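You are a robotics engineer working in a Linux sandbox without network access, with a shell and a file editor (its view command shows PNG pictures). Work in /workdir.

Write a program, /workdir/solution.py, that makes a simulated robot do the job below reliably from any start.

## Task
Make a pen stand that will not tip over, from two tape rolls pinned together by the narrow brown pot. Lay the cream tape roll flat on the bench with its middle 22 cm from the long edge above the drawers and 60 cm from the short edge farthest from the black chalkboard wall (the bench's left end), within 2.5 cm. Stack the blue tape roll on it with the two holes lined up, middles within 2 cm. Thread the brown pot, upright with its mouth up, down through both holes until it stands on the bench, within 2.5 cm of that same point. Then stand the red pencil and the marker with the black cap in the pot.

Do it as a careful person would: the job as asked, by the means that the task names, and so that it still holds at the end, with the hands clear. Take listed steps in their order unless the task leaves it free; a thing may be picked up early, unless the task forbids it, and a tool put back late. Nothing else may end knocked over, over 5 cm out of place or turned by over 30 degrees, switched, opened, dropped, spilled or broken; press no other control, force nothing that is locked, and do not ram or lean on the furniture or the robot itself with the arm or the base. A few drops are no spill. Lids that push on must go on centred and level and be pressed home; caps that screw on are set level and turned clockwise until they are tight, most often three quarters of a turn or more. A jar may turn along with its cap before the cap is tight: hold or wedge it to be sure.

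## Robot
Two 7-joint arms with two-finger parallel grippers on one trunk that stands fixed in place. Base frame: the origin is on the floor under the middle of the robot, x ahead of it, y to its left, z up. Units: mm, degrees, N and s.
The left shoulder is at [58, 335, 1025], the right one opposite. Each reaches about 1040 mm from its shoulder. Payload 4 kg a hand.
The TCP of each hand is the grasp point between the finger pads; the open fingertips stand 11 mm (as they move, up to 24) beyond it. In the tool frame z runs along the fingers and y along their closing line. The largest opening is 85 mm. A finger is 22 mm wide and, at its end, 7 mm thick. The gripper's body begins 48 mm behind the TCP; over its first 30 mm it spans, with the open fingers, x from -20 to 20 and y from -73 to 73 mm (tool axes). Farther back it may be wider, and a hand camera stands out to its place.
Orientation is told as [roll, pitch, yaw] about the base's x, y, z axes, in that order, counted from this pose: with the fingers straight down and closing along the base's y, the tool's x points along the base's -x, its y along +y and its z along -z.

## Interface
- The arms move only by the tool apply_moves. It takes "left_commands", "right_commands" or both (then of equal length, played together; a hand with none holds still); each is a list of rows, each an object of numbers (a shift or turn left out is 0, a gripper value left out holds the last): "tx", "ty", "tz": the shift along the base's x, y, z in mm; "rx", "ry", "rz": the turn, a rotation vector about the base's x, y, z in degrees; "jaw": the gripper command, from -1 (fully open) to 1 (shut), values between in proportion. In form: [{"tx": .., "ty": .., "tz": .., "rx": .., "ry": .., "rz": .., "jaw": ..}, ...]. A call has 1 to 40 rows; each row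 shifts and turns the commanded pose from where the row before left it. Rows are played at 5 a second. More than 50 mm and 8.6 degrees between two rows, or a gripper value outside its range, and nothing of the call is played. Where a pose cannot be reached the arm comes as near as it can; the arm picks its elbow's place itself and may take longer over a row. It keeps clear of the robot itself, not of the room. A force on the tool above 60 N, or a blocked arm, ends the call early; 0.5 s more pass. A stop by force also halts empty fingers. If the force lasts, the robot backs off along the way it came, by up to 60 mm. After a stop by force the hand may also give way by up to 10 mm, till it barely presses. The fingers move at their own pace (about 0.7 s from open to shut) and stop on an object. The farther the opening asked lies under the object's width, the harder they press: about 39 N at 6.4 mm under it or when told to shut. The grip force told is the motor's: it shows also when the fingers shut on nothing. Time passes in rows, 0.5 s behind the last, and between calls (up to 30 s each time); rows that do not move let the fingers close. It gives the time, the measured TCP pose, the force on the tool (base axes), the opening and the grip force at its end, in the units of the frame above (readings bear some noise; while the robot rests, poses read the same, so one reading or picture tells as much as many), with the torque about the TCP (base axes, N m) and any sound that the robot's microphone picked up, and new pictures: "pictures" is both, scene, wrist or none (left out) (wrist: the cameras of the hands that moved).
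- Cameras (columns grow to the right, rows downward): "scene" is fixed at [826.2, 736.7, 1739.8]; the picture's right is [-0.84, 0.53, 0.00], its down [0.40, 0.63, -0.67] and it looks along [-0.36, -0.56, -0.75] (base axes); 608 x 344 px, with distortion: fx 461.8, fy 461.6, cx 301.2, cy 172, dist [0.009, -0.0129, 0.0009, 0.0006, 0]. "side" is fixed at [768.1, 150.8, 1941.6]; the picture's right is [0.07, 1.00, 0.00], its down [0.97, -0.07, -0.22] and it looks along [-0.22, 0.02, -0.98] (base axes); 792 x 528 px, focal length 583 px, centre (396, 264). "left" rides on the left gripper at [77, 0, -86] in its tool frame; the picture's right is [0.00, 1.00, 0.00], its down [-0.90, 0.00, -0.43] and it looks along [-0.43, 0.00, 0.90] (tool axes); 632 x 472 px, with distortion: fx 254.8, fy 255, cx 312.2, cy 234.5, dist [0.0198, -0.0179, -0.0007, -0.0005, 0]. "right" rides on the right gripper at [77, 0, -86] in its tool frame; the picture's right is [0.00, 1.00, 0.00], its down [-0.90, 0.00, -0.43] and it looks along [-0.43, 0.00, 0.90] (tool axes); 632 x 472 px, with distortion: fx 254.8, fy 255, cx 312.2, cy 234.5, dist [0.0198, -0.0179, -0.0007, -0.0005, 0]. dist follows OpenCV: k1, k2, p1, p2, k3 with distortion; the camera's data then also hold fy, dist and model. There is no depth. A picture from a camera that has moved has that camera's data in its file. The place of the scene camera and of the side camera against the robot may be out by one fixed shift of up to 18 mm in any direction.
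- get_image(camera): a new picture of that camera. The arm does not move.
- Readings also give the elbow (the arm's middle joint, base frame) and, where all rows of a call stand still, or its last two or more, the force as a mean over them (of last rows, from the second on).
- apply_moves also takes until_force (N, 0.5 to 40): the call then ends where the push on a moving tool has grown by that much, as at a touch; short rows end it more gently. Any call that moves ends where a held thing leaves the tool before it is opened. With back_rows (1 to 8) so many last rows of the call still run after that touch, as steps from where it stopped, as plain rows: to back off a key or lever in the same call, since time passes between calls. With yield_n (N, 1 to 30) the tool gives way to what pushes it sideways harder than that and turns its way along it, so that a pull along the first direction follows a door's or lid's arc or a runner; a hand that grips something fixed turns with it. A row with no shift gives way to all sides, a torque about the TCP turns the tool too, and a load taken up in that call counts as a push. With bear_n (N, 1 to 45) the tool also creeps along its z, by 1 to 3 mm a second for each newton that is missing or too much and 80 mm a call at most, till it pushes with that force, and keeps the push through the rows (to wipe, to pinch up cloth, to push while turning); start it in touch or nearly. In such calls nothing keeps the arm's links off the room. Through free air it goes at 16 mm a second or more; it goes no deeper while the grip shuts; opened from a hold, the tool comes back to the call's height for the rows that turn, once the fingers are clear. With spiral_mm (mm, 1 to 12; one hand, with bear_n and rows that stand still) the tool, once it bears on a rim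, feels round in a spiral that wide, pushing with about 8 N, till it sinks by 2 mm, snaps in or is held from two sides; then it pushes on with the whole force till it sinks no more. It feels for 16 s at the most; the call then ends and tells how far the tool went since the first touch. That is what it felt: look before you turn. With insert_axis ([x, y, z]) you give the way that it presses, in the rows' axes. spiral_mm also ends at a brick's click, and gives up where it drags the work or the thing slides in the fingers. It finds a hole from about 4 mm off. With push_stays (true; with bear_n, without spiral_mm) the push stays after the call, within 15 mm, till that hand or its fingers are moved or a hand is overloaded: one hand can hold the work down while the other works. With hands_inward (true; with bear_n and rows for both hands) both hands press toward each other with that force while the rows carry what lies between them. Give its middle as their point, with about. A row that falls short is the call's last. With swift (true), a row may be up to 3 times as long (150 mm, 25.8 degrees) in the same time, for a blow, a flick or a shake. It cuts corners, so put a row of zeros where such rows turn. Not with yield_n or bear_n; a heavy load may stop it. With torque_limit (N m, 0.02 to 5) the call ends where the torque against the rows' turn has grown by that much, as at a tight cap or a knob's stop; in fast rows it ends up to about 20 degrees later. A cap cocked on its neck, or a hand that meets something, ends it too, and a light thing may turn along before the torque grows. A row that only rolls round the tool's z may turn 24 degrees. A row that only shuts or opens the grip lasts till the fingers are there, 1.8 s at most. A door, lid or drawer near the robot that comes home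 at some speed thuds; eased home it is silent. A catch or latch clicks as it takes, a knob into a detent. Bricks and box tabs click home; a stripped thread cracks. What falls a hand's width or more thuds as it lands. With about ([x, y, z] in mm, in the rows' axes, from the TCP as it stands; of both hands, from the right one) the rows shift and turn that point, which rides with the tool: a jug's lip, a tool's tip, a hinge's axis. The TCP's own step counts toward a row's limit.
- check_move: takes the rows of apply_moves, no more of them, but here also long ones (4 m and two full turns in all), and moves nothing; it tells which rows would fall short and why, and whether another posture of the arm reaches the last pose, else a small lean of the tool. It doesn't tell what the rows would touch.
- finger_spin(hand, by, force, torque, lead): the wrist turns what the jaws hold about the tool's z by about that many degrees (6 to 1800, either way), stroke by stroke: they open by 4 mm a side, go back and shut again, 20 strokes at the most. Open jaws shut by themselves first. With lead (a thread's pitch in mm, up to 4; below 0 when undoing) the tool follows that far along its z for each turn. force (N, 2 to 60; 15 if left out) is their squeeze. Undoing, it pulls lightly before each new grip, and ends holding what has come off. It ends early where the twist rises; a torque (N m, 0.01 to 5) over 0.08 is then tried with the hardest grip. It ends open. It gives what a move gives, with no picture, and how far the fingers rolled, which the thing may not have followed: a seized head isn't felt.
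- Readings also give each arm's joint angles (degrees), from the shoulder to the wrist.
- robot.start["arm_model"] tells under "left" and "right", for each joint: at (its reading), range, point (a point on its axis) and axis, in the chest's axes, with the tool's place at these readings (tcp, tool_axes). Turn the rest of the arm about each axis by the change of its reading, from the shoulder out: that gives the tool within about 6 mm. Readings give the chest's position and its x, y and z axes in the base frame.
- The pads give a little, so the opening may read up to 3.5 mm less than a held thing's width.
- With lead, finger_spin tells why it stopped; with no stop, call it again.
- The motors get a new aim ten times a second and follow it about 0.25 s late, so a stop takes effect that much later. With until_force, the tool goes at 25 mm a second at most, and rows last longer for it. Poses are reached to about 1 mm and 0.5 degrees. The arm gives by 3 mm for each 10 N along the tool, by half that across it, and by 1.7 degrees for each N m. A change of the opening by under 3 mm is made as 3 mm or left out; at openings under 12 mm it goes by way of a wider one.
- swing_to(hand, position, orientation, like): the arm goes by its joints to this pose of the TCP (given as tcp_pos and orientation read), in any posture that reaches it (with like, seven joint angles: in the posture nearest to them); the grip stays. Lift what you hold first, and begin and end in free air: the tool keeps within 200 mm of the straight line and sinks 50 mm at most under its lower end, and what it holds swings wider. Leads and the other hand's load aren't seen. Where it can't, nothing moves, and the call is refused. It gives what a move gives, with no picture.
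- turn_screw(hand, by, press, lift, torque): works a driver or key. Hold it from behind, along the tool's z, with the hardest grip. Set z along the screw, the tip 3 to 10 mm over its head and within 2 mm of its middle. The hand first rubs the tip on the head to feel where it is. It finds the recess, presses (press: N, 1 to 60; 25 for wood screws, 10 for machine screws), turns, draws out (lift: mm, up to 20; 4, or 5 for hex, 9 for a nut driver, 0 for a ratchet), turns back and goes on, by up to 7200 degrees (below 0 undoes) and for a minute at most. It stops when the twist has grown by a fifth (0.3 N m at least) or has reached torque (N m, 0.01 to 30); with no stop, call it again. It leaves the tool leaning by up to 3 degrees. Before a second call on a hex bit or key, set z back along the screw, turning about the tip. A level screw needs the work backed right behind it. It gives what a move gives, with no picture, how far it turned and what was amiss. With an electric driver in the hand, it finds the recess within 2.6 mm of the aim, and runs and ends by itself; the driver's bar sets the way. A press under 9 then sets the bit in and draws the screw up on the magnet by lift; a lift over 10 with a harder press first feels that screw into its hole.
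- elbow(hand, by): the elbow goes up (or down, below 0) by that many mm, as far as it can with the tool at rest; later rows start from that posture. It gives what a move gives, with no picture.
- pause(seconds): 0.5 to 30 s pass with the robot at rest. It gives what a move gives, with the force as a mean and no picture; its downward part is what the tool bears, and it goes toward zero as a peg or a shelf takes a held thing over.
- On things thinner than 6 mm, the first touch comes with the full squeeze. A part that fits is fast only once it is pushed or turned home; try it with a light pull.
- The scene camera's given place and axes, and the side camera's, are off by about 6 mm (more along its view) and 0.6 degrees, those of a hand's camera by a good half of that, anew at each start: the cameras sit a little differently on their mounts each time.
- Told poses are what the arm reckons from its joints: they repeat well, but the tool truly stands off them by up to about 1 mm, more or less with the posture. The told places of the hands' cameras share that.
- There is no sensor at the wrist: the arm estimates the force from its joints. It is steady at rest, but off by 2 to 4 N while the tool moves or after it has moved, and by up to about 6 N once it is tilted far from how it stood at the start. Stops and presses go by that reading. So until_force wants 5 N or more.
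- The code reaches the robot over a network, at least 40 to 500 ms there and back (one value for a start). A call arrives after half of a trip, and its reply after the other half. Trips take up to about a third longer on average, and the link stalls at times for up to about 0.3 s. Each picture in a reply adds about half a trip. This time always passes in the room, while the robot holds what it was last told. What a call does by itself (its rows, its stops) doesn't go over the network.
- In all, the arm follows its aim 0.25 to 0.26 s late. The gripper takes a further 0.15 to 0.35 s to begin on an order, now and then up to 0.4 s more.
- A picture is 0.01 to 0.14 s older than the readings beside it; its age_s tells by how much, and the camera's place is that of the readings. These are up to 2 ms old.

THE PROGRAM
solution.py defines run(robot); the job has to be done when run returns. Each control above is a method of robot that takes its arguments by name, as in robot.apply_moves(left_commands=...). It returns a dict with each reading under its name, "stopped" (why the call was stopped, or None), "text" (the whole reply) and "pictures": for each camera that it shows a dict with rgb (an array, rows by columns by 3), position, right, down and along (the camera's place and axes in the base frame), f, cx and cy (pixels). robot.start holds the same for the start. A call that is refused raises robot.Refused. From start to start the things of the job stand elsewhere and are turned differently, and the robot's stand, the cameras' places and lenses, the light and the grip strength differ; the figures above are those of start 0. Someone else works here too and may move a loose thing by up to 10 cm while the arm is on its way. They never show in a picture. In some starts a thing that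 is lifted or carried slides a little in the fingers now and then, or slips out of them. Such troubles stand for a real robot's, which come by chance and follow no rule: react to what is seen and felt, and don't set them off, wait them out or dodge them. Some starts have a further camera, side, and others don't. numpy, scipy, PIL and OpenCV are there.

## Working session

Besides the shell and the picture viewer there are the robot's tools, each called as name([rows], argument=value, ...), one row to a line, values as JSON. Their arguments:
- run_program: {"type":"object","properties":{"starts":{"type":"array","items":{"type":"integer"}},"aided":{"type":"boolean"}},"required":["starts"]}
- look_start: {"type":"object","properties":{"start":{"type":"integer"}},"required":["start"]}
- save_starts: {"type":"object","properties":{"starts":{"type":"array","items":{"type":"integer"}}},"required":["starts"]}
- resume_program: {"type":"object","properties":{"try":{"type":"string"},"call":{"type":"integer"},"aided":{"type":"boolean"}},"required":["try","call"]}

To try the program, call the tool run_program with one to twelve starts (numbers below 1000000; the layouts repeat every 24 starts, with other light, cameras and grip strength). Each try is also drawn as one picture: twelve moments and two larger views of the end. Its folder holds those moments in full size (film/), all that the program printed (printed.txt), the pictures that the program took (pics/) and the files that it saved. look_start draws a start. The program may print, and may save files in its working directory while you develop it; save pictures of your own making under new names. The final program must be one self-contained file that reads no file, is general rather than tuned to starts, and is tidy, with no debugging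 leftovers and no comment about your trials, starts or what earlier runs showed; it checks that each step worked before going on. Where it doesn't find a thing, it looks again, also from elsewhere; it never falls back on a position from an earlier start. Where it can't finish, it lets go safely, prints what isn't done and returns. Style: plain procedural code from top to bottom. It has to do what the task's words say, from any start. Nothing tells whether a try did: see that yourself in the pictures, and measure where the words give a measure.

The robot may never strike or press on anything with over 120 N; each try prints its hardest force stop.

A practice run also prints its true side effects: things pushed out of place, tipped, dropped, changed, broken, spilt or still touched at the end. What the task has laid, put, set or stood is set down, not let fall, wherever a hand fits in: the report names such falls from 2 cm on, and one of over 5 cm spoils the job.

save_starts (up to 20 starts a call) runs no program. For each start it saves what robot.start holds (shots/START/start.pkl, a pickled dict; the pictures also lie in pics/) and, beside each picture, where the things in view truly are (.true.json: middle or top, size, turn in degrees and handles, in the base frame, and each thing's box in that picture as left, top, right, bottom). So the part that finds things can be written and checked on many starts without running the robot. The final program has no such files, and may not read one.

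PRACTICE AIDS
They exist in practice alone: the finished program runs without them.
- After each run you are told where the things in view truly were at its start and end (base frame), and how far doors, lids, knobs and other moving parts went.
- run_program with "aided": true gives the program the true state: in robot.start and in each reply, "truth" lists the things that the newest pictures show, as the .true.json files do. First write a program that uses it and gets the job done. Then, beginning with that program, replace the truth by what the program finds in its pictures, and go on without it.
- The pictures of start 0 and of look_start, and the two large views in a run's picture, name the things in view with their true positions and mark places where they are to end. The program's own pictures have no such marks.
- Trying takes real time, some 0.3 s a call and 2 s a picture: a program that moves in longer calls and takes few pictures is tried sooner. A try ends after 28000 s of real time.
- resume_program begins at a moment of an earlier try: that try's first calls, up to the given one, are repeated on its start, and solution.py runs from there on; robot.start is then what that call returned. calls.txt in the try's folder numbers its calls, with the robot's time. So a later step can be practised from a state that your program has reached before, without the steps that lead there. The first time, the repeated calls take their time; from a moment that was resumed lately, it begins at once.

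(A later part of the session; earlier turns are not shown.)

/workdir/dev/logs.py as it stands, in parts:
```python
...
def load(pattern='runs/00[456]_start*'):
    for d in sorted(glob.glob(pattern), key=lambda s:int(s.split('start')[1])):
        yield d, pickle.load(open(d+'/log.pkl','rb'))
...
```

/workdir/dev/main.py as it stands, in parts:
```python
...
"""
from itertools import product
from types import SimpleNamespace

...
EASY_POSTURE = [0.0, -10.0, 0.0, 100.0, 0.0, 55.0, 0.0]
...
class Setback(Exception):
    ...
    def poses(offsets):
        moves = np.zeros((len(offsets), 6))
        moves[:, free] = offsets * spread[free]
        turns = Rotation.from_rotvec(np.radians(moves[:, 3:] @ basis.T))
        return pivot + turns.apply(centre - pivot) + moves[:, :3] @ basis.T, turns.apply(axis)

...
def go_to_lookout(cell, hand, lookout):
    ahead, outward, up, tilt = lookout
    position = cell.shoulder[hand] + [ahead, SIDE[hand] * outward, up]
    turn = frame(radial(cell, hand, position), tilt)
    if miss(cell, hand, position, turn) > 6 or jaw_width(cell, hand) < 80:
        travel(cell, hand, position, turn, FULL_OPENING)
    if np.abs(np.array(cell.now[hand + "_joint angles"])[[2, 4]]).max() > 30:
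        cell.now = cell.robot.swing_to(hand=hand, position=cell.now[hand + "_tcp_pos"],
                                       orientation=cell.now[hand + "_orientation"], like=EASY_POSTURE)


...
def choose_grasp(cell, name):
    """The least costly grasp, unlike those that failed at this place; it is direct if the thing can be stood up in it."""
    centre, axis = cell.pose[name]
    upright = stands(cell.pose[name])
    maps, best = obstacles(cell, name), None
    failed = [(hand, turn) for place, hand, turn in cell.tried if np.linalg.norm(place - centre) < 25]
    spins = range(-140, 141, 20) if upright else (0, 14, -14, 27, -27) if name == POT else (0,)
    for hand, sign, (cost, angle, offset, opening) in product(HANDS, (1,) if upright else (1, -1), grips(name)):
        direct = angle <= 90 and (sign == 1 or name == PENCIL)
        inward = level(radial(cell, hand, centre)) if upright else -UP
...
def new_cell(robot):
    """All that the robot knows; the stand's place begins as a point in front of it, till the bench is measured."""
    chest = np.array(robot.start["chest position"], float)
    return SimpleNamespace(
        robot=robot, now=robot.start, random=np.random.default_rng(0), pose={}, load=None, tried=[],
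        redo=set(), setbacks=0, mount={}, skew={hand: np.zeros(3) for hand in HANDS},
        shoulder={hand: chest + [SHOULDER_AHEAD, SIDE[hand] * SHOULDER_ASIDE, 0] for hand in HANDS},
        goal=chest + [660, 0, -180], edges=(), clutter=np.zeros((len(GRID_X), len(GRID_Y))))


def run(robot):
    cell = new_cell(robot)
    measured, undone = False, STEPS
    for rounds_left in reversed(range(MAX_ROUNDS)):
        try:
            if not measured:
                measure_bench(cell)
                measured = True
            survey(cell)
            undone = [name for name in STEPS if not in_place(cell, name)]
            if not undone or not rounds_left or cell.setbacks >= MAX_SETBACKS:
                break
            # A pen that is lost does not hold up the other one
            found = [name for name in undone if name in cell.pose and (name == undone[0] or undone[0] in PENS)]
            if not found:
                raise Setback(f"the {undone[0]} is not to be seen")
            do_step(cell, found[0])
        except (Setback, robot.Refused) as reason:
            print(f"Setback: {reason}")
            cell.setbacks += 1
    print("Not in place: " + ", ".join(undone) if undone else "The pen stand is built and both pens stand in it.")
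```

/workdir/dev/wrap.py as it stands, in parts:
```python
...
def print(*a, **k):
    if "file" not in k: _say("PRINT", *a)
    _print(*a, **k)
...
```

```bash
cd /workdir && python - <<'EOF'
import pickle,glob,numpy as np
rows=[]
for d in sorted(glob.glob('runs/01[234]*')+glob.glob('runs/02[034]*')):
    L=pickle.load(open(d+'/log.pkl','rb'))
    for k,(t,r) in enumerate(L):
        if t.endswith('pick_up/set_jaws/play'):
            h=[a for a in r['args']][0].split('_')[0]
            if 5<r[h+'_gripper_width']<10:
                touch=[L[j][1] for j in range(k-4,k) if 'feel_for_support' in L[j][0]][-1]
                n=L[k+1][1]
                rows.append((r[h+'_tcp_pos'][2],r[h+'_tcp_pos'][2]-touch[h+'_tcp_pos'][2],r[h+'_gripper_width'],r[h+'_finger_force'],r[h+'_force'][2],bool(n.get('stopped')),d[5:]))
rows.sort()
for r in rows: print("z %.1f above touch %.1f w %.1f f %.0f Fz %+.1f"%r[:5],'SLIP' if r[5] else '    ',r[6])
EOF
```

```text
z 874.6 above touch 1.5 w 7.6 f 29 Fz +0.7      024_start1209
z 875.0 above touch 1.6 w 7.7 f 32 Fz +0.2      023_start119
z 875.0 above touch 1.7 w 7.3 f 37 Fz +0.4      020_start107
z 875.0 above touch 1.8 w 7.1 f 27 Fz +2.0      024_start1208
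z 875.1 above touch 1.4 w 7.6 f 24 Fz -0.2 SLIP 024_start1202
z 875.1 above touch 1.9 w 7.5 f 25 Fz +2.2      023_start114
z 875.1 above touch 1.9 w 7.6 f 22 Fz -0.5      023_start117
z 875.2 above touch 1.5 w 7.7 f 34 Fz -0.4      020_start98
z 875.2 above touch 1.8 w 7.6 f 34 Fz -1.1      020_start106
z 875.2 above touch 1.9 w 7.0 f 20 Fz -0.1      023_start118
z 875.2 above touch 1.9 w 7.3 f 32 Fz -2.1      024_start1211
z 875.2 above touch 2.0 w 6.8 f 43 Fz +0.6      013_start17
z 875.2 above touch 2.0 w 7.8 f 25 Fz +0.1      024_start1203
z 875.3 above touch 1.4 w 7.6 f 40 Fz -1.2      023_start113
z 875.3 above touch 1.9 w 7.3 f 24 Fz -1.5      024_start1201
z 875.3 above touch 2.0 w 7.3 f 20 Fz -1.0      013_start19
z 875.3 above touch 2.0 w 7.5 f 27 Fz -1.8      023_start110
z 875.3 above touch 2.0 w 7.5 f 44 Fz +0.5      012_start17
z 875.4 above touch 2.1 w 7.2 f 30 Fz +0.6      023_start109
z 875.4 above touch 2.1 w 7.3 f 21 Fz -0.7      023_start116
z 875.4 above touch 2.2 w 7.2 f 32 Fz -1.1      024_start1205
z 875.4 above touch 2.3 w 7.1 f 42 Fz +0.4      014_start25
z 875.4 above touch 2.3 w 7.5 f 44 Fz +1.1      012_start17
z 875.5 above touch 2.0 w 7.6 f 38 Fz -0.6      020_start99
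z 875.5 above touch 2.1 w 7.5 f 43 Fz -0.7      023_start108
z 875.5 above touch 2.1 w 7.6 f 38 Fz +0.3      023_start111
z 875.5 above touch 2.2 w 7.2 f 35 Fz -1.7      013_start16
z 875.5 above touch 2.2 w 7.5 f 37 Fz -0.1      020_start96
z 875.5 above touch 2.3 w 7.2 f 26 Fz -0.2      014_start24
z 875.6 above touch 2.0 w 7.7 f 24 Fz +0.6      024_start1200
z 875.6 above touch 2.1 w 7.1 f 23 Fz -0.8      020_start104
z 875.6 above touch 2.1 w 7.2 f 41 Fz +0.2      020_start97
z 875.6 above touch 2.1 w 7.3 f 39 Fz +1.0      020_start100
z 875.6 above touch 2.3 w 6.8 f 26 Fz +0.7 SLIP 014_start24
z 875.6 above touch 2.3 w 7.5 f 20 Fz +0.7      023_start112
z 875.6 above touch 2.3 w 7.6 f 30 Fz +0.2 SLIP 023_start109
z 875.6 above touch 2.5 w 6.8 f 43 Fz +1.5 SLIP 012_start17
z 875.7 above touch 2.0 w 7.2 f 33 Fz -1.1 SLIP 024_start1206
z 875.7 above touch 2.0 w 7.6 f 36 Fz -2.0      014_start20
z 875.7 above touch 2.1 w 7.2 f 38 Fz +1.9      020_start102
z 875.7 above touch 2.1 w 7.3 f 24 Fz -1.6      024_start1202
z 875.7 above touch 2.1 w 7.6 f 33 Fz -0.3      024_start1206
z 875.7 above touch 2.2 w 7.6 f 24 Fz -1.7      012_start7
z 875.7 above touch 2.2 w 7.6 f 33 Fz -0.4      024_start1210
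z 875.7 above touch 2.2 w 7.6 f 42 Fz -0.9      020_start105
z 875.7 above touch 2.3 w 7.2 f 35 Fz +0.8      012_start16
z 875.8 above touch 2.2 w 7.2 f 27 Fz -0.4      023_start115
z 875.8 above touch 2.4 w 7.7 f 26 Fz -0.6      020_start103
z 875.8 above touch 2.5 w 7.3 f 29 Fz +1.4      020_start101
z 875.9 above touch 2.4 w 7.5 f 22 Fz -0.6      014_start21
z 875.9 above touch 2.5 w 7.1 f 43 Fz -1.7      014_start22
z 876.0 above touch 2.4 w 7.6 f 28 Fz +0.2      012_start12
z 876.0 above touch 2.6 w 7.2 f 34 Fz -1.7 SLIP 020_start98
z 876.1 above touch 2.2 w 7.8 f 27 Fz -0.2      014_start23
z 876.1 above touch 2.3 w 7.2 f 24 Fz +0.4      024_start1204
z 876.8 above touch 2.3 w 7.6 f 30 Fz -0.4      024_start1207
```

```bash
cd /workdir && python - <<'EOF'
import ast,collections
src=open('dev/main.py').read(); t=ast.parse(src)
loads=collections.Counter(n.id for n in ast.walk(t) if isinstance(n,ast.Name) and isinstance(n.ctx,ast.Load))
top=[]
for n in t.body:
    if isinstance(n,(ast.FunctionDef,ast.ClassDef)): top.append(n.name)
    elif isinstance(n,ast.Assign): top+=[m.id for x in n.targets for m in ast.walk(x) if isinstance(m,ast.Name)]
    elif isinstance(n,(ast.Import,ast.ImportFrom)): top+=[(a.asname or a.name) for a in n.names]
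print('unused top-level:',[n for n in top if not loads[n]])
for f in [n for n in t.body if isinstance(n,ast.FunctionDef)]:
    st={n.id for n in ast.walk(f) if isinstance(n,ast.Name) and isinstance(n.ctx,ast.Store)}|{a.arg for n in ast.walk(f) if isinstance(n,ast.arguments) for a in n.args}
    ld={n.id for n in ast.walk(f) if isinstance(n,ast.Name) and isinstance(n.ctx,ast.Load)}
    if st-ld-{'_'}: print('unused local',f.name,st-ld-{'_'})
    if st&set(top): print('shadows',f.name,st&set(top))
print('long lines',[i+1 for i,l in enumerate(src.splitlines()) if len(l)>120])
EOF
grep -n -i -E "open\(|pickle|truth|debug|trial|start [0-9]|earlier|print\(" dev/main.py; echo; grep -n "^\s*#" dev/main.py | grep -v -- "-----"
```

```text
unused top-level: ['run']
long lines [807]
185:def off_footprint(name, pose, points):
487:    trials = [(centre + (x, y, 0), level(heading)) for x, y, heading in product(ticks, ticks, range(0, 180, 15))]
488:    contrast = sum(outline_contrast(view, depth_image(cell, view), POT, *np.swapaxes(trials, 0, 1), 7)[0]
490:    return trials[np.argmax(contrast)]
898:        room = np.minimum(off_footprint(other, cell.pose[other], floor + spots), POT_FLOOR_RADIUS + 2 - apart(spots, 0))
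912:            on_top = (off_footprint(name, cell.pose[name], points) < -3) & (points[:, 2] > cell.pose[name][0][2] + 3)
913:            in_seat = (off_footprint(name, place, points) < 6) & (points[:, 2] > place[0][2] - LENGTH[name] / 2 + 3)
1116:            print(f"Setback: {reason}")
1118:    print("Not in place: " + ", ".join(undone) if undone else "The pen stand is built and both pens stand in it.")

15:# The job
22:# The things; an axis points from the foot to the pot's mouth or the marker's cap
32:# The robot
41:# Places to look from, as (ahead, outward, up) from the shoulder and the tool's tilt; the first is the rest pose
44:# Distances from a grasp at which the hand stops to look, and heights above its seat at which a load does
48:# Outline match above which a thing counts as seen; at 1.4 times as much, no other place is searched
435:            # Unlike the edge of something larger, a pen stands out on both of its sides
566:            # The farther a find lies from the work place, the more it has to convince
571:    # Only what meets another thing can lie askew, and a pot on the bench that leans but little rights itself
705:    # Headings count from the arm's plane, so that the wrist never winds through its end stop
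709:    # The hand swings out of that plane while it points down the most, far from where the wrist is straight
718:        # A load may sag in the fingers, and swing if it is turned far
901:        # The first pen leans away from the robot, which leaves the near half of the pot to the second
982:        # A pen on the bench is so low that the fingertips feel for the bench and back off a hair
1007:        # The pot's outline tells little of its lean, so a swing has to suit far better than a mere slide
1054:        # The cream roll may have shifted unseen under the blue one
1110:            # A pen that is lost does not hold up the other one
```

```bash
cd /workdir && cp dev/main.py dev/main_024.py && python - <<'EOF'
p='dev/main.py'
s=open(p).read()
def rep(a,b):
    global s
    assert s.count(a)==1,(a,s.count(a))
    s=s.replace(a,b)
rep('''from itertools import product
''','''from contextlib import suppress
from itertools import product
''')
rep('''    trials = [(centre + (x, y, 0)''','''    poses = [(centre + (x, y, 0)''')
rep('np.swapaxes(trials, 0, 1)','np.swapaxes(poses, 0, 1)')
rep('return trials[np.argmax(contrast)]','return poses[np.argmax(contrast)]')
rep('''"""The least costly grasp, unlike those that failed at this place; it is direct if the thing can be stood up in it."""''',
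    '''"""The least costly grasp, unlike those that failed at this place; in a direct one the thing can be stood up."""''')
rep('''        cell.now = cell.robot.swing_to(hand=hand, position=cell.now[hand + "_tcp_pos"],
                                       orientation=cell.now[hand + "_orientation"], like=EASY_POSTURE)
''','''        # Unwind a twisted arm, where that can be done
        with suppress(cell.robot.Refused):
            cell.now = cell.robot.swing_to(hand=hand, position=cell.now[hand + "_tcp_pos"],
                                           orientation=cell.now[hand + "_orientation"], like=EASY_POSTURE)
''')
rep('''    """All that the robot knows; the stand's place begins as a point in front of it, till the bench is measured."""
''','''    """All that the robot knows; the stand's place begins as a point in front of it, till the bench is measured.

    pose holds the things that are found, load the grasp in use, tried the grasps made so far,
    and redo the things that are to be set down anew even if they seem to be in place.
    """
''')
rep('''def run(robot):
''','''def run(robot):
    """Measure the bench, then look and do the first step that is not done, till all is seen in place."""
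''')
open(p,'w').write(s)
EOF
awk 'length>120{print FILENAME": "FNR}' dev/main.py; cp dev/main.py solution.py && python -c "
import importlib.util as u
s=u.spec_from_file_location('s','solution.py'); m=u.module_from_spec(s); s.loader.exec_module(m); print('ok',m.run)"; md5sum solution.py; tail -45 solution.py
```

```text
ok <function run at 0x7f6f0035ba60>
545ae567559770fe0a9aeecaa54ba561  solution.py
    cell.tried.append((cell.pose[grasp.name][0], grasp.hand, grasp.turn))
    try:
        pick_up(cell, grasp)
        if grasp.direct and not obstacle:
            set_down(cell, at_stand=True)
    finally:
        let_go(cell, grasp)


def new_cell(robot):
    """All that the robot knows; the stand's place begins as a point in front of it, till the bench is measured.

    pose holds the things that are found, load the grasp in use, tried the grasps made so far,
    and redo the things that are to be set down anew even if they seem to be in place.
    """
    chest = np.array(robot.start["chest position"], float)
    return SimpleNamespace(
        robot=robot, now=robot.start, random=np.random.default_rng(0), pose={}, load=None, tried=[],
        redo=set(), setbacks=0, mount={}, skew={hand: np.zeros(3) for hand in HANDS},
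        shoulder={hand: chest + [SHOULDER_AHEAD, SIDE[hand] * SHOULDER_ASIDE, 0] for hand in HANDS},
        goal=chest + [660, 0, -180], edges=(), clutter=np.zeros((len(GRID_X), len(GRID_Y))))


def run(robot):
    """Measure the bench, then look and do the first step that is not done, till all is seen in place."""
    cell = new_cell(robot)
    measured, undone = False, STEPS
    for rounds_left in reversed(range(MAX_ROUNDS)):
        try:
            if not measured:
                measure_bench(cell)
                measured = True
            survey(cell)
            undone = [name for name in STEPS if not in_place(cell, name)]
            if not undone or not rounds_left or cell.setbacks >= MAX_SETBACKS:
                break
            # A pen that is lost does not hold up the other one
            found = [name for name in undone if name in cell.pose and (name == undone[0] or undone[0] in PENS)]
            if not found:
                raise Setback(f"the {undone[0]} is not to be seen")
            do_step(cell, found[0])
        except (Setback, robot.Refused) as reason:
            print(f"Setback: {reason}")
            cell.setbacks += 1
    print("Not in place: " + ", ".join(undone) if undone else "The pen stand is built and both pens stand in it.")
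```

run_program(starts=[2412,2413,2414,2415,2416,2417,2418,2419,2420,2421,2422,2423])

```text
start 2412: the program ran to its end; ended at 302 s after 138 calls; force stops 0; side effects: none; picture: runs/025_start2412/film.png
truly, at the start (base frame, mm): masking tape middle [677.0, 13.0, 862.0], turned -158.0 degrees; packing bench top [862.0, -370.0, 850.0], turned -90.0 degrees; masking tape middle [767.0, -213.0, 862.0], turned -176.0 degrees; brush pot middle [847.0, -46.0, 900.0], turned 167.0 degrees; pencil middle [500.0, 86.0, 854.0], turned 13.0 degrees; brush pot top [847.0, -46.0, 854.0], turned 167.0 degrees; marker middle [533.0, -136.0, 858.0], turned -90.0 degrees; marker cap middle [533.0, -82.0, 858.0], turned -90.0 degrees
truly, at the end (base frame, mm): masking tape middle [662.0, -49.0, 862.0], turned -163.0 degrees; packing bench top [862.0, -370.0, 850.0], turned -90.0 degrees; masking tape middle [662.0, -47.0, 887.0], turned -174.0 degrees; brush pot middle [662.0, -48.0, 900.0], turned 167.0 degrees; pencil middle [682.0, -45.0, 939.0], turned 12.0 degrees; brush pot top [662.0, -48.0, 854.0], turned 167.0 degrees; marker middle [656.0, -35.0, 918.0], turned 16.0 degrees; marker cap middle [656.0, -35.0, 972.0], turned 16.0 degrees
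truly, parts that move: middle bench drawer slides from 0 (shut) to 360 (open) mm: 0 at the start, 0 to 0 on the way, 0 at the end; left bench drawer slides from 0 (shut) to 360 (open) mm: 0 at the start, 0 to 0 on the way, 0 at the end; desk fan speed dial turns from 0 (shut) to 120 (open) degrees: 0 at the start, 0 to 0 on the way, 0 at the end
Setback: the cream roll has moved
The pen stand is built and both pens stand in it.

start 2413: the program ran to its end; ended at 256 s after 127 calls; force stops 0; side effects: none; picture: runs/025_start2413/film.png
truly, at the start (base frame, mm): masking tape middle [738.0, 72.0, 862.0], turned 116.0 degrees; packing bench top [862.0, -320.0, 850.0], turned -90.0 degrees; masking tape middle [694.0, -182.0, 862.0], turned -92.0 degrees; brush pot middle [868.0, -112.0, 900.0], turned -15.0 degrees; pencil middle [474.0, 278.0, 854.0], turned -94.0 degrees; brush pot top [868.0, -112.0, 854.0], turned -15.0 degrees; marker middle [532.0, -86.0, 858.0], turned -90.0 degrees; marker cap middle [532.0, -32.0, 858.0], turned -90.0 degrees
truly, at the end (base frame, mm): masking tape middle [660.0, 1.0, 862.0], turned 116.0 degrees; packing bench top [862.0, -320.0, 850.0], turned -90.0 degrees; masking tape middle [662.0, 0.0, 887.0], turned -91.0 degrees; brush pot middle [661.0, 2.0, 900.0], turned -15.0 degrees; pencil middle [681.0, 2.0, 938.0], turned -173.0 degrees; brush pot top [661.0, 2.0, 854.0], turned -15.0 degrees; marker middle [662.0, 14.0, 918.0], turned -1.0 degrees; marker cap middle [662.0, 14.0, 972.0], turned -1.0 degrees
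truly, parts that move: left bench drawer slides from 0 (shut) to 360 (open) mm: 0 at the start, 0 to 0 on the way, 0 at the end; desk fan speed dial turns from 0 (shut) to 120 (open) degrees: 0 at the start, 0 to 0 on the way, 0 at the end; middle bench drawer slides from 0 (shut) to 360 (open) mm: 0 at the start, 0 to 0 on the way, 0 at the end
The pen stand is built and both pens stand in it.

start 2414: the program ran to its end; ended at 267 s after 135 calls; force stops 0; side effects: none; picture: runs/025_start2414/film.png
truly, at the start (base frame, mm): masking tape middle [766.0, 29.0, 862.0], turned 35.0 degrees; packing bench top [912.0, -370.0, 850.0], turned -90.0 degrees; masking tape middle [837.0, -264.0, 862.0], turned 11.0 degrees; brush pot middle [911.0, -133.0, 900.0], turned -87.0 degrees; pencil middle [539.0, 270.0, 854.0], turned -75.0 degrees; brush pot top [911.0, -133.0, 854.0], turned -87.0 degrees; marker middle [582.0, -136.0, 858.0], turned -90.0 degrees; marker cap middle [582.0, -82.0, 858.0], turned -90.0 degrees
truly, at the end (base frame, mm): masking tape middle [710.0, -48.0, 862.0], turned 35.0 degrees; packing bench top [912.0, -370.0, 850.0], turned -90.0 degrees; masking tape middle [709.0, -48.0, 887.0], turned 10.0 degrees; brush pot middle [709.0, -51.0, 900.0], turned -87.0 degrees; pencil middle [730.0, -47.0, 938.0], turned -161.0 degrees; brush pot top [709.0, -51.0, 854.0], turned -87.0 degrees; marker middle [703.0, -37.0, 918.0], turned 14.0 degrees; marker cap middle [703.0, -37.0, 972.0], turned 14.0 degrees
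truly, parts that move: left bench drawer slides from 0 (shut) to 360 (open) mm: 0 at the start, 0 to 0 on the way, 0 at the end; desk fan speed dial turns from 0 (shut) to 120 (open) degrees: 0 at the start, 0 to 0 on the way, 0 at the end; middle bench drawer slides from 0 (shut) to 360 (open) mm: 0 at the start, 0 to 0 on the way, 0 at the end
Setback: the cream roll has moved
The pen stand is built and both pens stand in it.

start 2415: the program ran to its end; ended at 247 s after 127 calls; force stops 0; side effects: none; picture: runs/025_start2415/film.png
truly, at the start (base frame, mm): masking tape middle [727.0, 166.0, 862.0], turned -86.0 degrees; packing bench top [862.0, -320.0, 850.0], turned -90.0 degrees; masking tape middle [709.0, -161.0, 862.0], turned -167.0 degrees; brush pot middle [843.0, -23.0, 900.0], turned -63.0 degrees; pencil middle [512.0, 162.0, 854.0], turned -135.0 degrees; brush pot top [843.0, -23.0, 854.0], turned -63.0 degrees; marker middle [533.0, -86.0, 858.0], turned -90.0 degrees; marker cap middle [533.0, -32.0, 858.0], turned -90.0 degrees
truly, at the end (base frame, mm): masking tape middle [663.0, 3.0, 862.0], turned -86.0 degrees; packing bench top [862.0, -320.0, 850.0], turned -90.0 degrees; masking tape middle [665.0, 2.0, 887.0], turned -169.0 degrees; brush pot middle [665.0, 1.0, 900.0], turned -63.0 degrees; pencil middle [685.0, 4.0, 939.0], turned -158.0 degrees; brush pot top [665.0, 1.0, 854.0], turned -63.0 degrees; marker middle [662.0, 10.0, 918.0], turned 30.0 degrees; marker cap middle [662.0, 10.0, 972.0], turned 30.0 degrees
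truly, parts that move: left bench drawer slides from 0 (shut) to 360 (open) mm: 0 at the start, 0 to 0 on the way, 0 at the end; desk fan speed dial turns from 0 (shut) to 120 (open) degrees: 0 at the start, 0 to 0 on the way, 0 at the end; desk fan vanes turns from 0 (shut) to 180 (open) degrees: 0 at the start, 0 to 0 on the way, 0 at the end; middle bench drawer slides from 0 (shut) to 360 (open) mm: 0 at the start, 0 to 0 on the way, 0 at the end
The pen stand is built and both pens stand in it.

start 2416: the program ran to its end; ended at 255 s after 136 calls; force stops 0; side effects: none; picture: runs/025_start2416/film.png
truly, at the start (base frame, mm): masking tape middle [722.0, 207.0, 862.0], turned 3.0 degrees; packing bench top [912.0, -320.0, 850.0], turned -90.0 degrees; masking tape middle [711.0, -138.0, 862.0], turned -106.0 degrees; brush pot middle [841.0, -37.0, 900.0], turned -46.0 degrees; pencil middle [588.0, 196.0, 854.0], turned 97.0 degrees; brush pot top [841.0, -37.0, 854.0], turned -46.0 degrees; marker middle [583.0, -86.0, 858.0], turned -90.0 degrees; marker cap middle [583.0, -32.0, 858.0], turned -90.0 degrees
truly, at the end (base frame, mm): masking tape middle [711.0, 0.0, 862.0], turned 3.0 degrees; packing bench top [912.0, -320.0, 850.0], turned -90.0 degrees; masking tape middle [711.0, 0.0, 887.0], turned -106.0 degrees; brush pot middle [711.0, 0.0, 900.0], turned -47.0 degrees; pencil middle [731.0, -1.0, 939.0], turned 8.0 degrees; brush pot top [711.0, 0.0, 854.0], turned -47.0 degrees; marker middle [703.0, 11.0, 918.0], turned 15.0 degrees; marker cap middle [703.0, 11.0, 972.0], turned 15.0 degrees
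truly, parts that move: middle bench drawer slides from 0 (shut) to 360 (open) mm: 0 at the start, 0 to 0 on the way, 0 at the end; left bench drawer slides from 0 (shut) to 360 (open) mm: 0 at the start, 0 to 0 on the way, 0 at the end; desk fan speed dial turns from 0 (shut) to 120 (open) degrees: 0 at the start, 0 to 0 on the way, 0 at the end; desk fan vanes turns from 0 (shut) to 180 (open) degrees: 0 at the start, 0 to 0 on the way, 0 at the end
Setback: the cream roll has moved
The pen stand is built and both pens stand in it.

start 2417: the program ran to its end; ended at 277 s after 126 calls; force stops 0; side effects: none; picture: runs/025_start2417/film.png
truly, at the start (base frame, mm): masking tape middle [704.0, 71.0, 862.0], turned 75.0 degrees; packing bench top [862.0, -320.0, 850.0], turned -90.0 degrees; masking tape middle [666.0, -215.0, 862.0], turned -76.0 degrees; brush pot middle [790.0, -122.0, 900.0], turned 61.0 degrees; pencil middle [504.0, 191.0, 854.0], turned -87.0 degrees; brush pot top [790.0, -122.0, 854.0], turned 61.0 degrees; marker middle [533.0, -86.0, 858.0], turned -90.0 degrees; marker cap middle [533.0, -32.0, 858.0], turned -90.0 degrees; middle bench drawer middle [649.0, -320.0, 730.0], slid to 0.0 (shut 0.0, open 360.0)
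truly, at the end (base frame, mm): masking tape middle [660.0, -1.0, 862.0], turned 75.0 degrees; packing bench top [862.0, -320.0, 850.0], turned -90.0 degrees; masking tape middle [664.0, -2.0, 887.0], turned -77.0 degrees; brush pot middle [663.0, -1.0, 900.0], turned 62.0 degrees; pencil middle [683.0, 1.0, 939.0], turned -171.0 degrees; brush pot top [663.0, -1.0, 854.0], turned 62.0 degrees; marker middle [660.0, 14.0, 918.0], turned -1.0 degrees; marker cap middle [660.0, 14.0, 972.0], turned -1.0 degrees
truly, parts that move: middle bench drawer slides from 0 (shut) to 360 (open) mm: 0 at the start, 0 to 0 on the way, 0 at the end; left bench drawer slides from 0 (shut) to 360 (open) mm: 0 at the start, 0 to 0 on the way, 0 at the end; desk fan speed dial turns from 0 (shut) to 120 (open) degrees: 0 at the start, 0 to 0 on the way, 0 at the end
The pen stand is built and both pens stand in it.

start 2418: the program ran to its end; ended at 267 s after 136 calls; force stops 0; side effects: none; picture: runs/025_start2418/film.png
truly, at the start (base frame, mm): masking tape middle [721.0, 121.0, 862.0], turned -5.0 degrees; packing bench top [912.0, -320.0, 850.0], turned -90.0 degrees; masking tape middle [679.0, -146.0, 862.0], turned 84.0 degrees; brush pot middle [839.0, -119.0, 900.0], turned 75.0 degrees; pencil middle [530.0, 252.0, 854.0], turned -115.0 degrees; brush pot top [839.0, -119.0, 854.0], turned 75.0 degrees; marker middle [582.0, -86.0, 858.0], turned -90.0 degrees; marker cap middle [582.0, -32.0, 858.0], turned -90.0 degrees
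truly, at the end (base frame, mm): masking tape middle [714.0, 3.0, 862.0], turned -6.0 degrees; packing bench top [912.0, -320.0, 850.0], turned -90.0 degrees; masking tape middle [716.0, 2.0, 887.0], turned 83.0 degrees; brush pot middle [717.0, 3.0, 900.0], turned 73.0 degrees; pencil middle [737.0, 2.0, 939.0], turned 177.0 degrees; brush pot top [717.0, 3.0, 854.0], turned 73.0 degrees; marker middle [707.0, 2.0, 918.0], turned 29.0 degrees
truly, parts that move: left bench drawer slides from 0 (shut) to 360 (open) mm: 0 at the start, 0 to 0 on the way, 0 at the end; desk fan speed dial turns from 0 (shut) to 120 (open) degrees: 0 at the start, 0 to 0 on the way, 0 at the end; middle bench drawer slides from 0 (shut) to 360 (open) mm: 0 at the start, 0 to 0 on the way, 0 at the end
Setback: the brown pot has moved
The pen stand is built and both pens stand in it.

start 2419: the program ran to its end; ended at 294 s after 129 calls; force stops 0; side effects: none; picture: runs/025_start2419/film.png
truly, at the start (base frame, mm): masking tape middle [811.0, 255.0, 862.0], turned 175.0 degrees; packing bench top [912.0, -270.0, 850.0], turned -90.0 degrees; masking tape middle [823.0, -166.0, 862.0], turned 106.0 degrees; brush pot middle [932.0, -13.0, 900.0], turned -84.0 degrees; pencil middle [506.0, -39.0, 854.0], turned -99.0 degrees; brush pot top [932.0, -13.0, 854.0], turned -84.0 degrees; marker middle [582.0, -36.0, 858.0], turned -90.0 degrees; marker cap middle [583.0, 18.0, 858.0], turned -90.0 degrees; middle bench drawer middle [699.0, -270.0, 730.0], slid to 0.0 (shut 0.0, open 360.0)
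truly, at the end (base frame, mm): masking tape middle [713.0, 52.0, 862.0], turned 177.0 degrees; packing bench top [912.0, -270.0, 850.0], turned -90.0 degrees; masking tape middle [716.0, 52.0, 887.0], turned 103.0 degrees; brush pot middle [717.0, 52.0, 900.0], turned -84.0 degrees; pencil middle [738.0, 53.0, 939.0], turned 0.0 degrees; brush pot top [717.0, 52.0, 854.0], turned -84.0 degrees; marker middle [709.0, 57.0, 918.0], turned -30.0 degrees; marker cap middle [709.0, 57.0, 972.0], turned -30.0 degrees
truly, parts that move: middle bench drawer slides from 0 (shut) to 360 (open) mm: 0 at the start, 0 to 0 on the way, 0 at the end; left bench drawer slides from 0 (shut) to 360 (open) mm: 0 at the start, 0 to 0 on the way, 0 at the end; desk fan speed dial turns from 0 (shut) to 120 (open) degrees: 0 at the start, 0 to 0 on the way, 0 at the end; spray bottle trigger turns from 0 (shut) to 20 (open) degrees: -0 at the start, -0 to -0 on the way, -0 at the end
The pen stand is built and both pens stand in it.

start 2420: the program ran to its end; ended at 260 s after 139 calls; force stops 0; side effects: none; picture: runs/025_start2420/film.png
truly, at the start (base frame, mm): masking tape middle [618.0, 173.0, 862.0], turned 69.0 degrees; packing bench top [812.0, -270.0, 850.0], turned -90.0 degrees; masking tape middle [636.0, -103.0, 862.0], turned 1.0 degrees; brush pot middle [737.0, 16.0, 900.0], turned -169.0 degrees; pencil middle [523.0, 402.0, 854.0], turned 153.0 degrees; brush pot top [737.0, 16.0, 854.0], turned -169.0 degrees; marker middle [482.0, -36.0, 858.0], turned -90.0 degrees; marker cap middle [483.0, 18.0, 858.0], turned -90.0 degrees; left bench drawer middle [599.0, 277.0, 730.0], slid to 0.0 (shut 0.0, open 360.0); middle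 bench drawer middle [599.0, -270.0, 730.0], slid to 0.0 (shut 0.0, open 360.0)
truly, at the end (base frame, mm): masking tape middle [611.0, 52.0, 862.0], turned 70.0 degrees; packing bench top [812.0, -270.0, 850.0], turned -90.0 degrees; masking tape middle [612.0, 51.0, 887.0], turned 0.0 degrees; brush pot middle [612.0, 51.0, 900.0], turned -169.0 degrees; pencil middle [633.0, 52.0, 939.0], turned 5.0 degrees; brush pot top [612.0, 51.0, 854.0], turned -169.0 degrees; marker middle [598.0, 54.0, 918.0], turned 30.0 degrees; marker cap middle [598.0, 54.0, 972.0], turned 30.0 degrees
truly, parts that move: left bench drawer slides from 0 (shut) to 360 (open) mm: 0 at the start, 0 to 0 on the way, 0 at the end; middle bench drawer slides from 0 (shut) to 360 (open) mm: 0 at the start, 0 to 0 on the way, 0 at the end; desk fan speed dial turns from 0 (shut) to 120 (open) degrees: 0 at the start, 0 to 0 on the way, 0 at the end
Setback: the fingers met something near the blue roll
The pen stand is built and both pens stand in it.

start 2421: the program ran to its end; ended at 308 s after 139 calls; force stops 0; side effects: none; picture: runs/025_start2421/film.png
truly, at the start (base frame, mm): masking tape middle [640.0, 100.0, 862.0], turned -76.0 degrees; packing bench top [812.0, -270.0, 850.0], turned -90.0 degrees; masking tape middle [583.0, -127.0, 862.0], turned -94.0 degrees; brush pot middle [822.0, -60.0, 900.0], turned 141.0 degrees; pencil middle [420.0, 164.0, 854.0], turned -86.0 degrees; brush pot top [822.0, -60.0, 854.0], turned 141.0 degrees; marker middle [483.0, -36.0, 858.0], turned -90.0 degrees; marker cap middle [483.0, 18.0, 858.0], turned -90.0 degrees
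truly, at the end (base frame, mm): masking tape middle [615.0, 54.0, 862.0], turned -76.0 degrees; packing bench top [812.0, -270.0, 850.0], turned -90.0 degrees; masking tape middle [616.0, 54.0, 887.0], turned -94.0 degrees; brush pot middle [616.0, 52.0, 900.0], turned 141.0 degrees; pencil middle [637.0, 51.0, 939.0], turned -175.0 degrees; brush pot top [616.0, 52.0, 854.0], turned 141.0 degrees; marker middle [614.0, 63.0, 918.0], turned -1.0 degrees; marker cap middle [614.0, 63.0, 972.0], turned -1.0 degrees
truly, parts that move: desk fan speed dial turns from 0 (shut) to 120 (open) degrees: 0 at the start, 0 to 0 on the way, 0 at the end; left bench drawer slides from 0 (shut) to 360 (open) mm: 0 at the start, 0 to 0 on the way, 0 at the end
Setback: the blue roll has moved
The pen stand is built and both pens stand in it.

start 2422: the program ran to its end; ended at 258 s after 129 calls; force stops 0; side effects: none; picture: runs/025_start2422/film.png
truly, at the start (base frame, mm): masking tape middle [717.0, 100.0, 862.0], turned -147.0 degrees; packing bench top [912.0, -270.0, 850.0], turned -90.0 degrees; masking tape middle [724.0, -139.0, 862.0], turned -58.0 degrees; brush pot middle [874.0, -48.0, 900.0], turned 158.0 degrees; pencil middle [567.0, 150.0, 854.0], turned 111.0 degrees; brush pot top [874.0, -48.0, 854.0], turned 158.0 degrees; marker middle [582.0, -36.0, 858.0], turned -90.0 degrees; marker cap middle [583.0, 18.0, 858.0], turned -90.0 degrees
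truly, at the end (base frame, mm): masking tape middle [710.0, 52.0, 862.0], turned -148.0 degrees; packing bench top [912.0, -270.0, 850.0], turned -90.0 degrees; masking tape middle [712.0, 50.0, 887.0], turned -59.0 degrees; brush pot middle [713.0, 50.0, 900.0], turned 158.0 degrees; pencil middle [733.0, 52.0, 939.0], turned 15.0 degrees; brush pot top [713.0, 50.0, 854.0], turned 158.0 degrees; marker middle [709.0, 61.0, 918.0], turned -30.0 degrees; marker cap middle [709.0, 61.0, 972.0], turned -30.0 degrees
truly, parts that move: middle bench drawer slides from 0 (shut) to 360 (open) mm: 0 at the start, 0 to 0 on the way, 0 at the end; left bench drawer slides from 0 (shut) to 360 (open) mm: 0 at the start, 0 to 0 on the way, 0 at the end
The pen stand is built and both pens stand in it.

start 2423: the program ran to its end; ended at 298 s after 140 calls; force stops 0; side effects: none; picture: runs/025_start2423/film.png
truly, at the start (base frame, mm): masking tape middle [764.0, 200.0, 862.0], turned -97.0 degrees; packing bench top [912.0, -320.0, 850.0], turned -90.0 degrees; masking tape middle [728.0, -195.0, 862.0], turned -32.0 degrees; brush pot middle [869.0, -40.0, 900.0], turned -131.0 degrees; pencil middle [590.0, 192.0, 854.0], turned -103.0 degrees; brush pot top [869.0, -40.0, 854.0], turned -131.0 degrees; marker middle [582.0, -86.0, 858.0], turned -90.0 degrees; marker cap middle [582.0, -32.0, 858.0], turned -90.0 degrees
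truly, at the end (base frame, mm): masking tape middle [709.0, 0.0, 862.0], turned -89.0 degrees; packing bench top [912.0, -320.0, 850.0], turned -90.0 degrees; masking tape middle [710.0, 0.0, 887.0], turned -25.0 degrees; brush pot middle [710.0, -2.0, 900.0], turned -131.0 degrees; pencil middle [730.0, -5.0, 939.0], turned 172.0 degrees; brush pot top [710.0, -2.0, 854.0], turned -131.0 degrees; marker middle [705.0, -11.0, 918.0], turned 30.0 degrees; marker cap middle [705.0, -11.0, 972.0], turned 30.0 degrees
truly, parts that move: left bench drawer slides from 0 (shut) to 360 (open) mm: 0 at the start, 0 to 0 on the way, 0 at the end; desk fan speed dial turns from 0 (shut) to 120 (open) degrees: 0 at the start, 0 to 0 on the way, 0 at the end; desk fan vanes turns from 0 (shut) to 180 (open) degrees: 0 at the start, 0 to 0 on the way, 0 at the end; middle bench drawer slides from 0 (shut) to 360 (open) mm: 0 at the start, 0 to 0 on the way, 0 at the end
Setback: the cream roll is not between the fingers
The pen stand is built and both pens stand in it.
```

```bash
cd /workdir && md5sum solution.py dev/main.py runs/025_start2420/solution.py && ls runs/025_start2420/pics | grep png | head -24 | tr '\n' ' '; echo; sed -n 34,52p runs/025_start2420/calls.txt; echo; sed -n 14,32p runs/025_start2423/calls.txt
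```

```text
545ae567559770fe0a9aeecaa54ba561  solution.py
545ae567559770fe0a9aeecaa54ba561  dev/main.py
545ae567559770fe0a9aeecaa54ba561  runs/025_start2420/solution.py
000_left.png 000_right.png 000_scene.png 000_side.png 005_left.png 006_right.png 009_left.png 010_right.png 020_left.png 021_right.png 025_left.png 027_left.png 030_left.png 036_left.png 037_right.png 047_left.png 048_right.png 050_right.png 053_right.png 060_left.png 061_right.png 064_right.png 066_right.png 069_right.png 
34 77.7 s apply_moves
35 80.8 s apply_moves
36 84.2 s apply_moves
37 84.3 s get_image
38 84.4 s get_image
39 88.5 s apply_moves
40 88.6 s get_image
41 90.0 s apply_moves
42 90.1 s get_image
43 91.7 s apply_moves
44 93.6 s apply_moves
45 94.8 s apply_moves
46 96.3 s apply_moves
47 99.2 s apply_moves
48 99.3 s get_image
49 99.4 s get_image
50 103.2 s apply_moves
51 103.2 s get_image
52 104.7 s apply_moves

14 61.6 s apply_moves
15 63.3 s apply_moves
16 63.6 s get_image
17 64.0 s get_image
18 67.9 s apply_moves
19 68.1 s get_image
20 69.8 s apply_moves
21 70.1 s get_image
22 71.3 s apply_moves
23 73.5 s apply_moves
24 73.8 s get_image
25 76.0 s apply_moves
26 78.8 s apply_moves
27 80.3 s apply_moves
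28 82.1 s apply_moves
29 85.9 s apply_moves
30 86.1 s get_image
31 86.6 s get_image
32 91.5 s apply_moves
```

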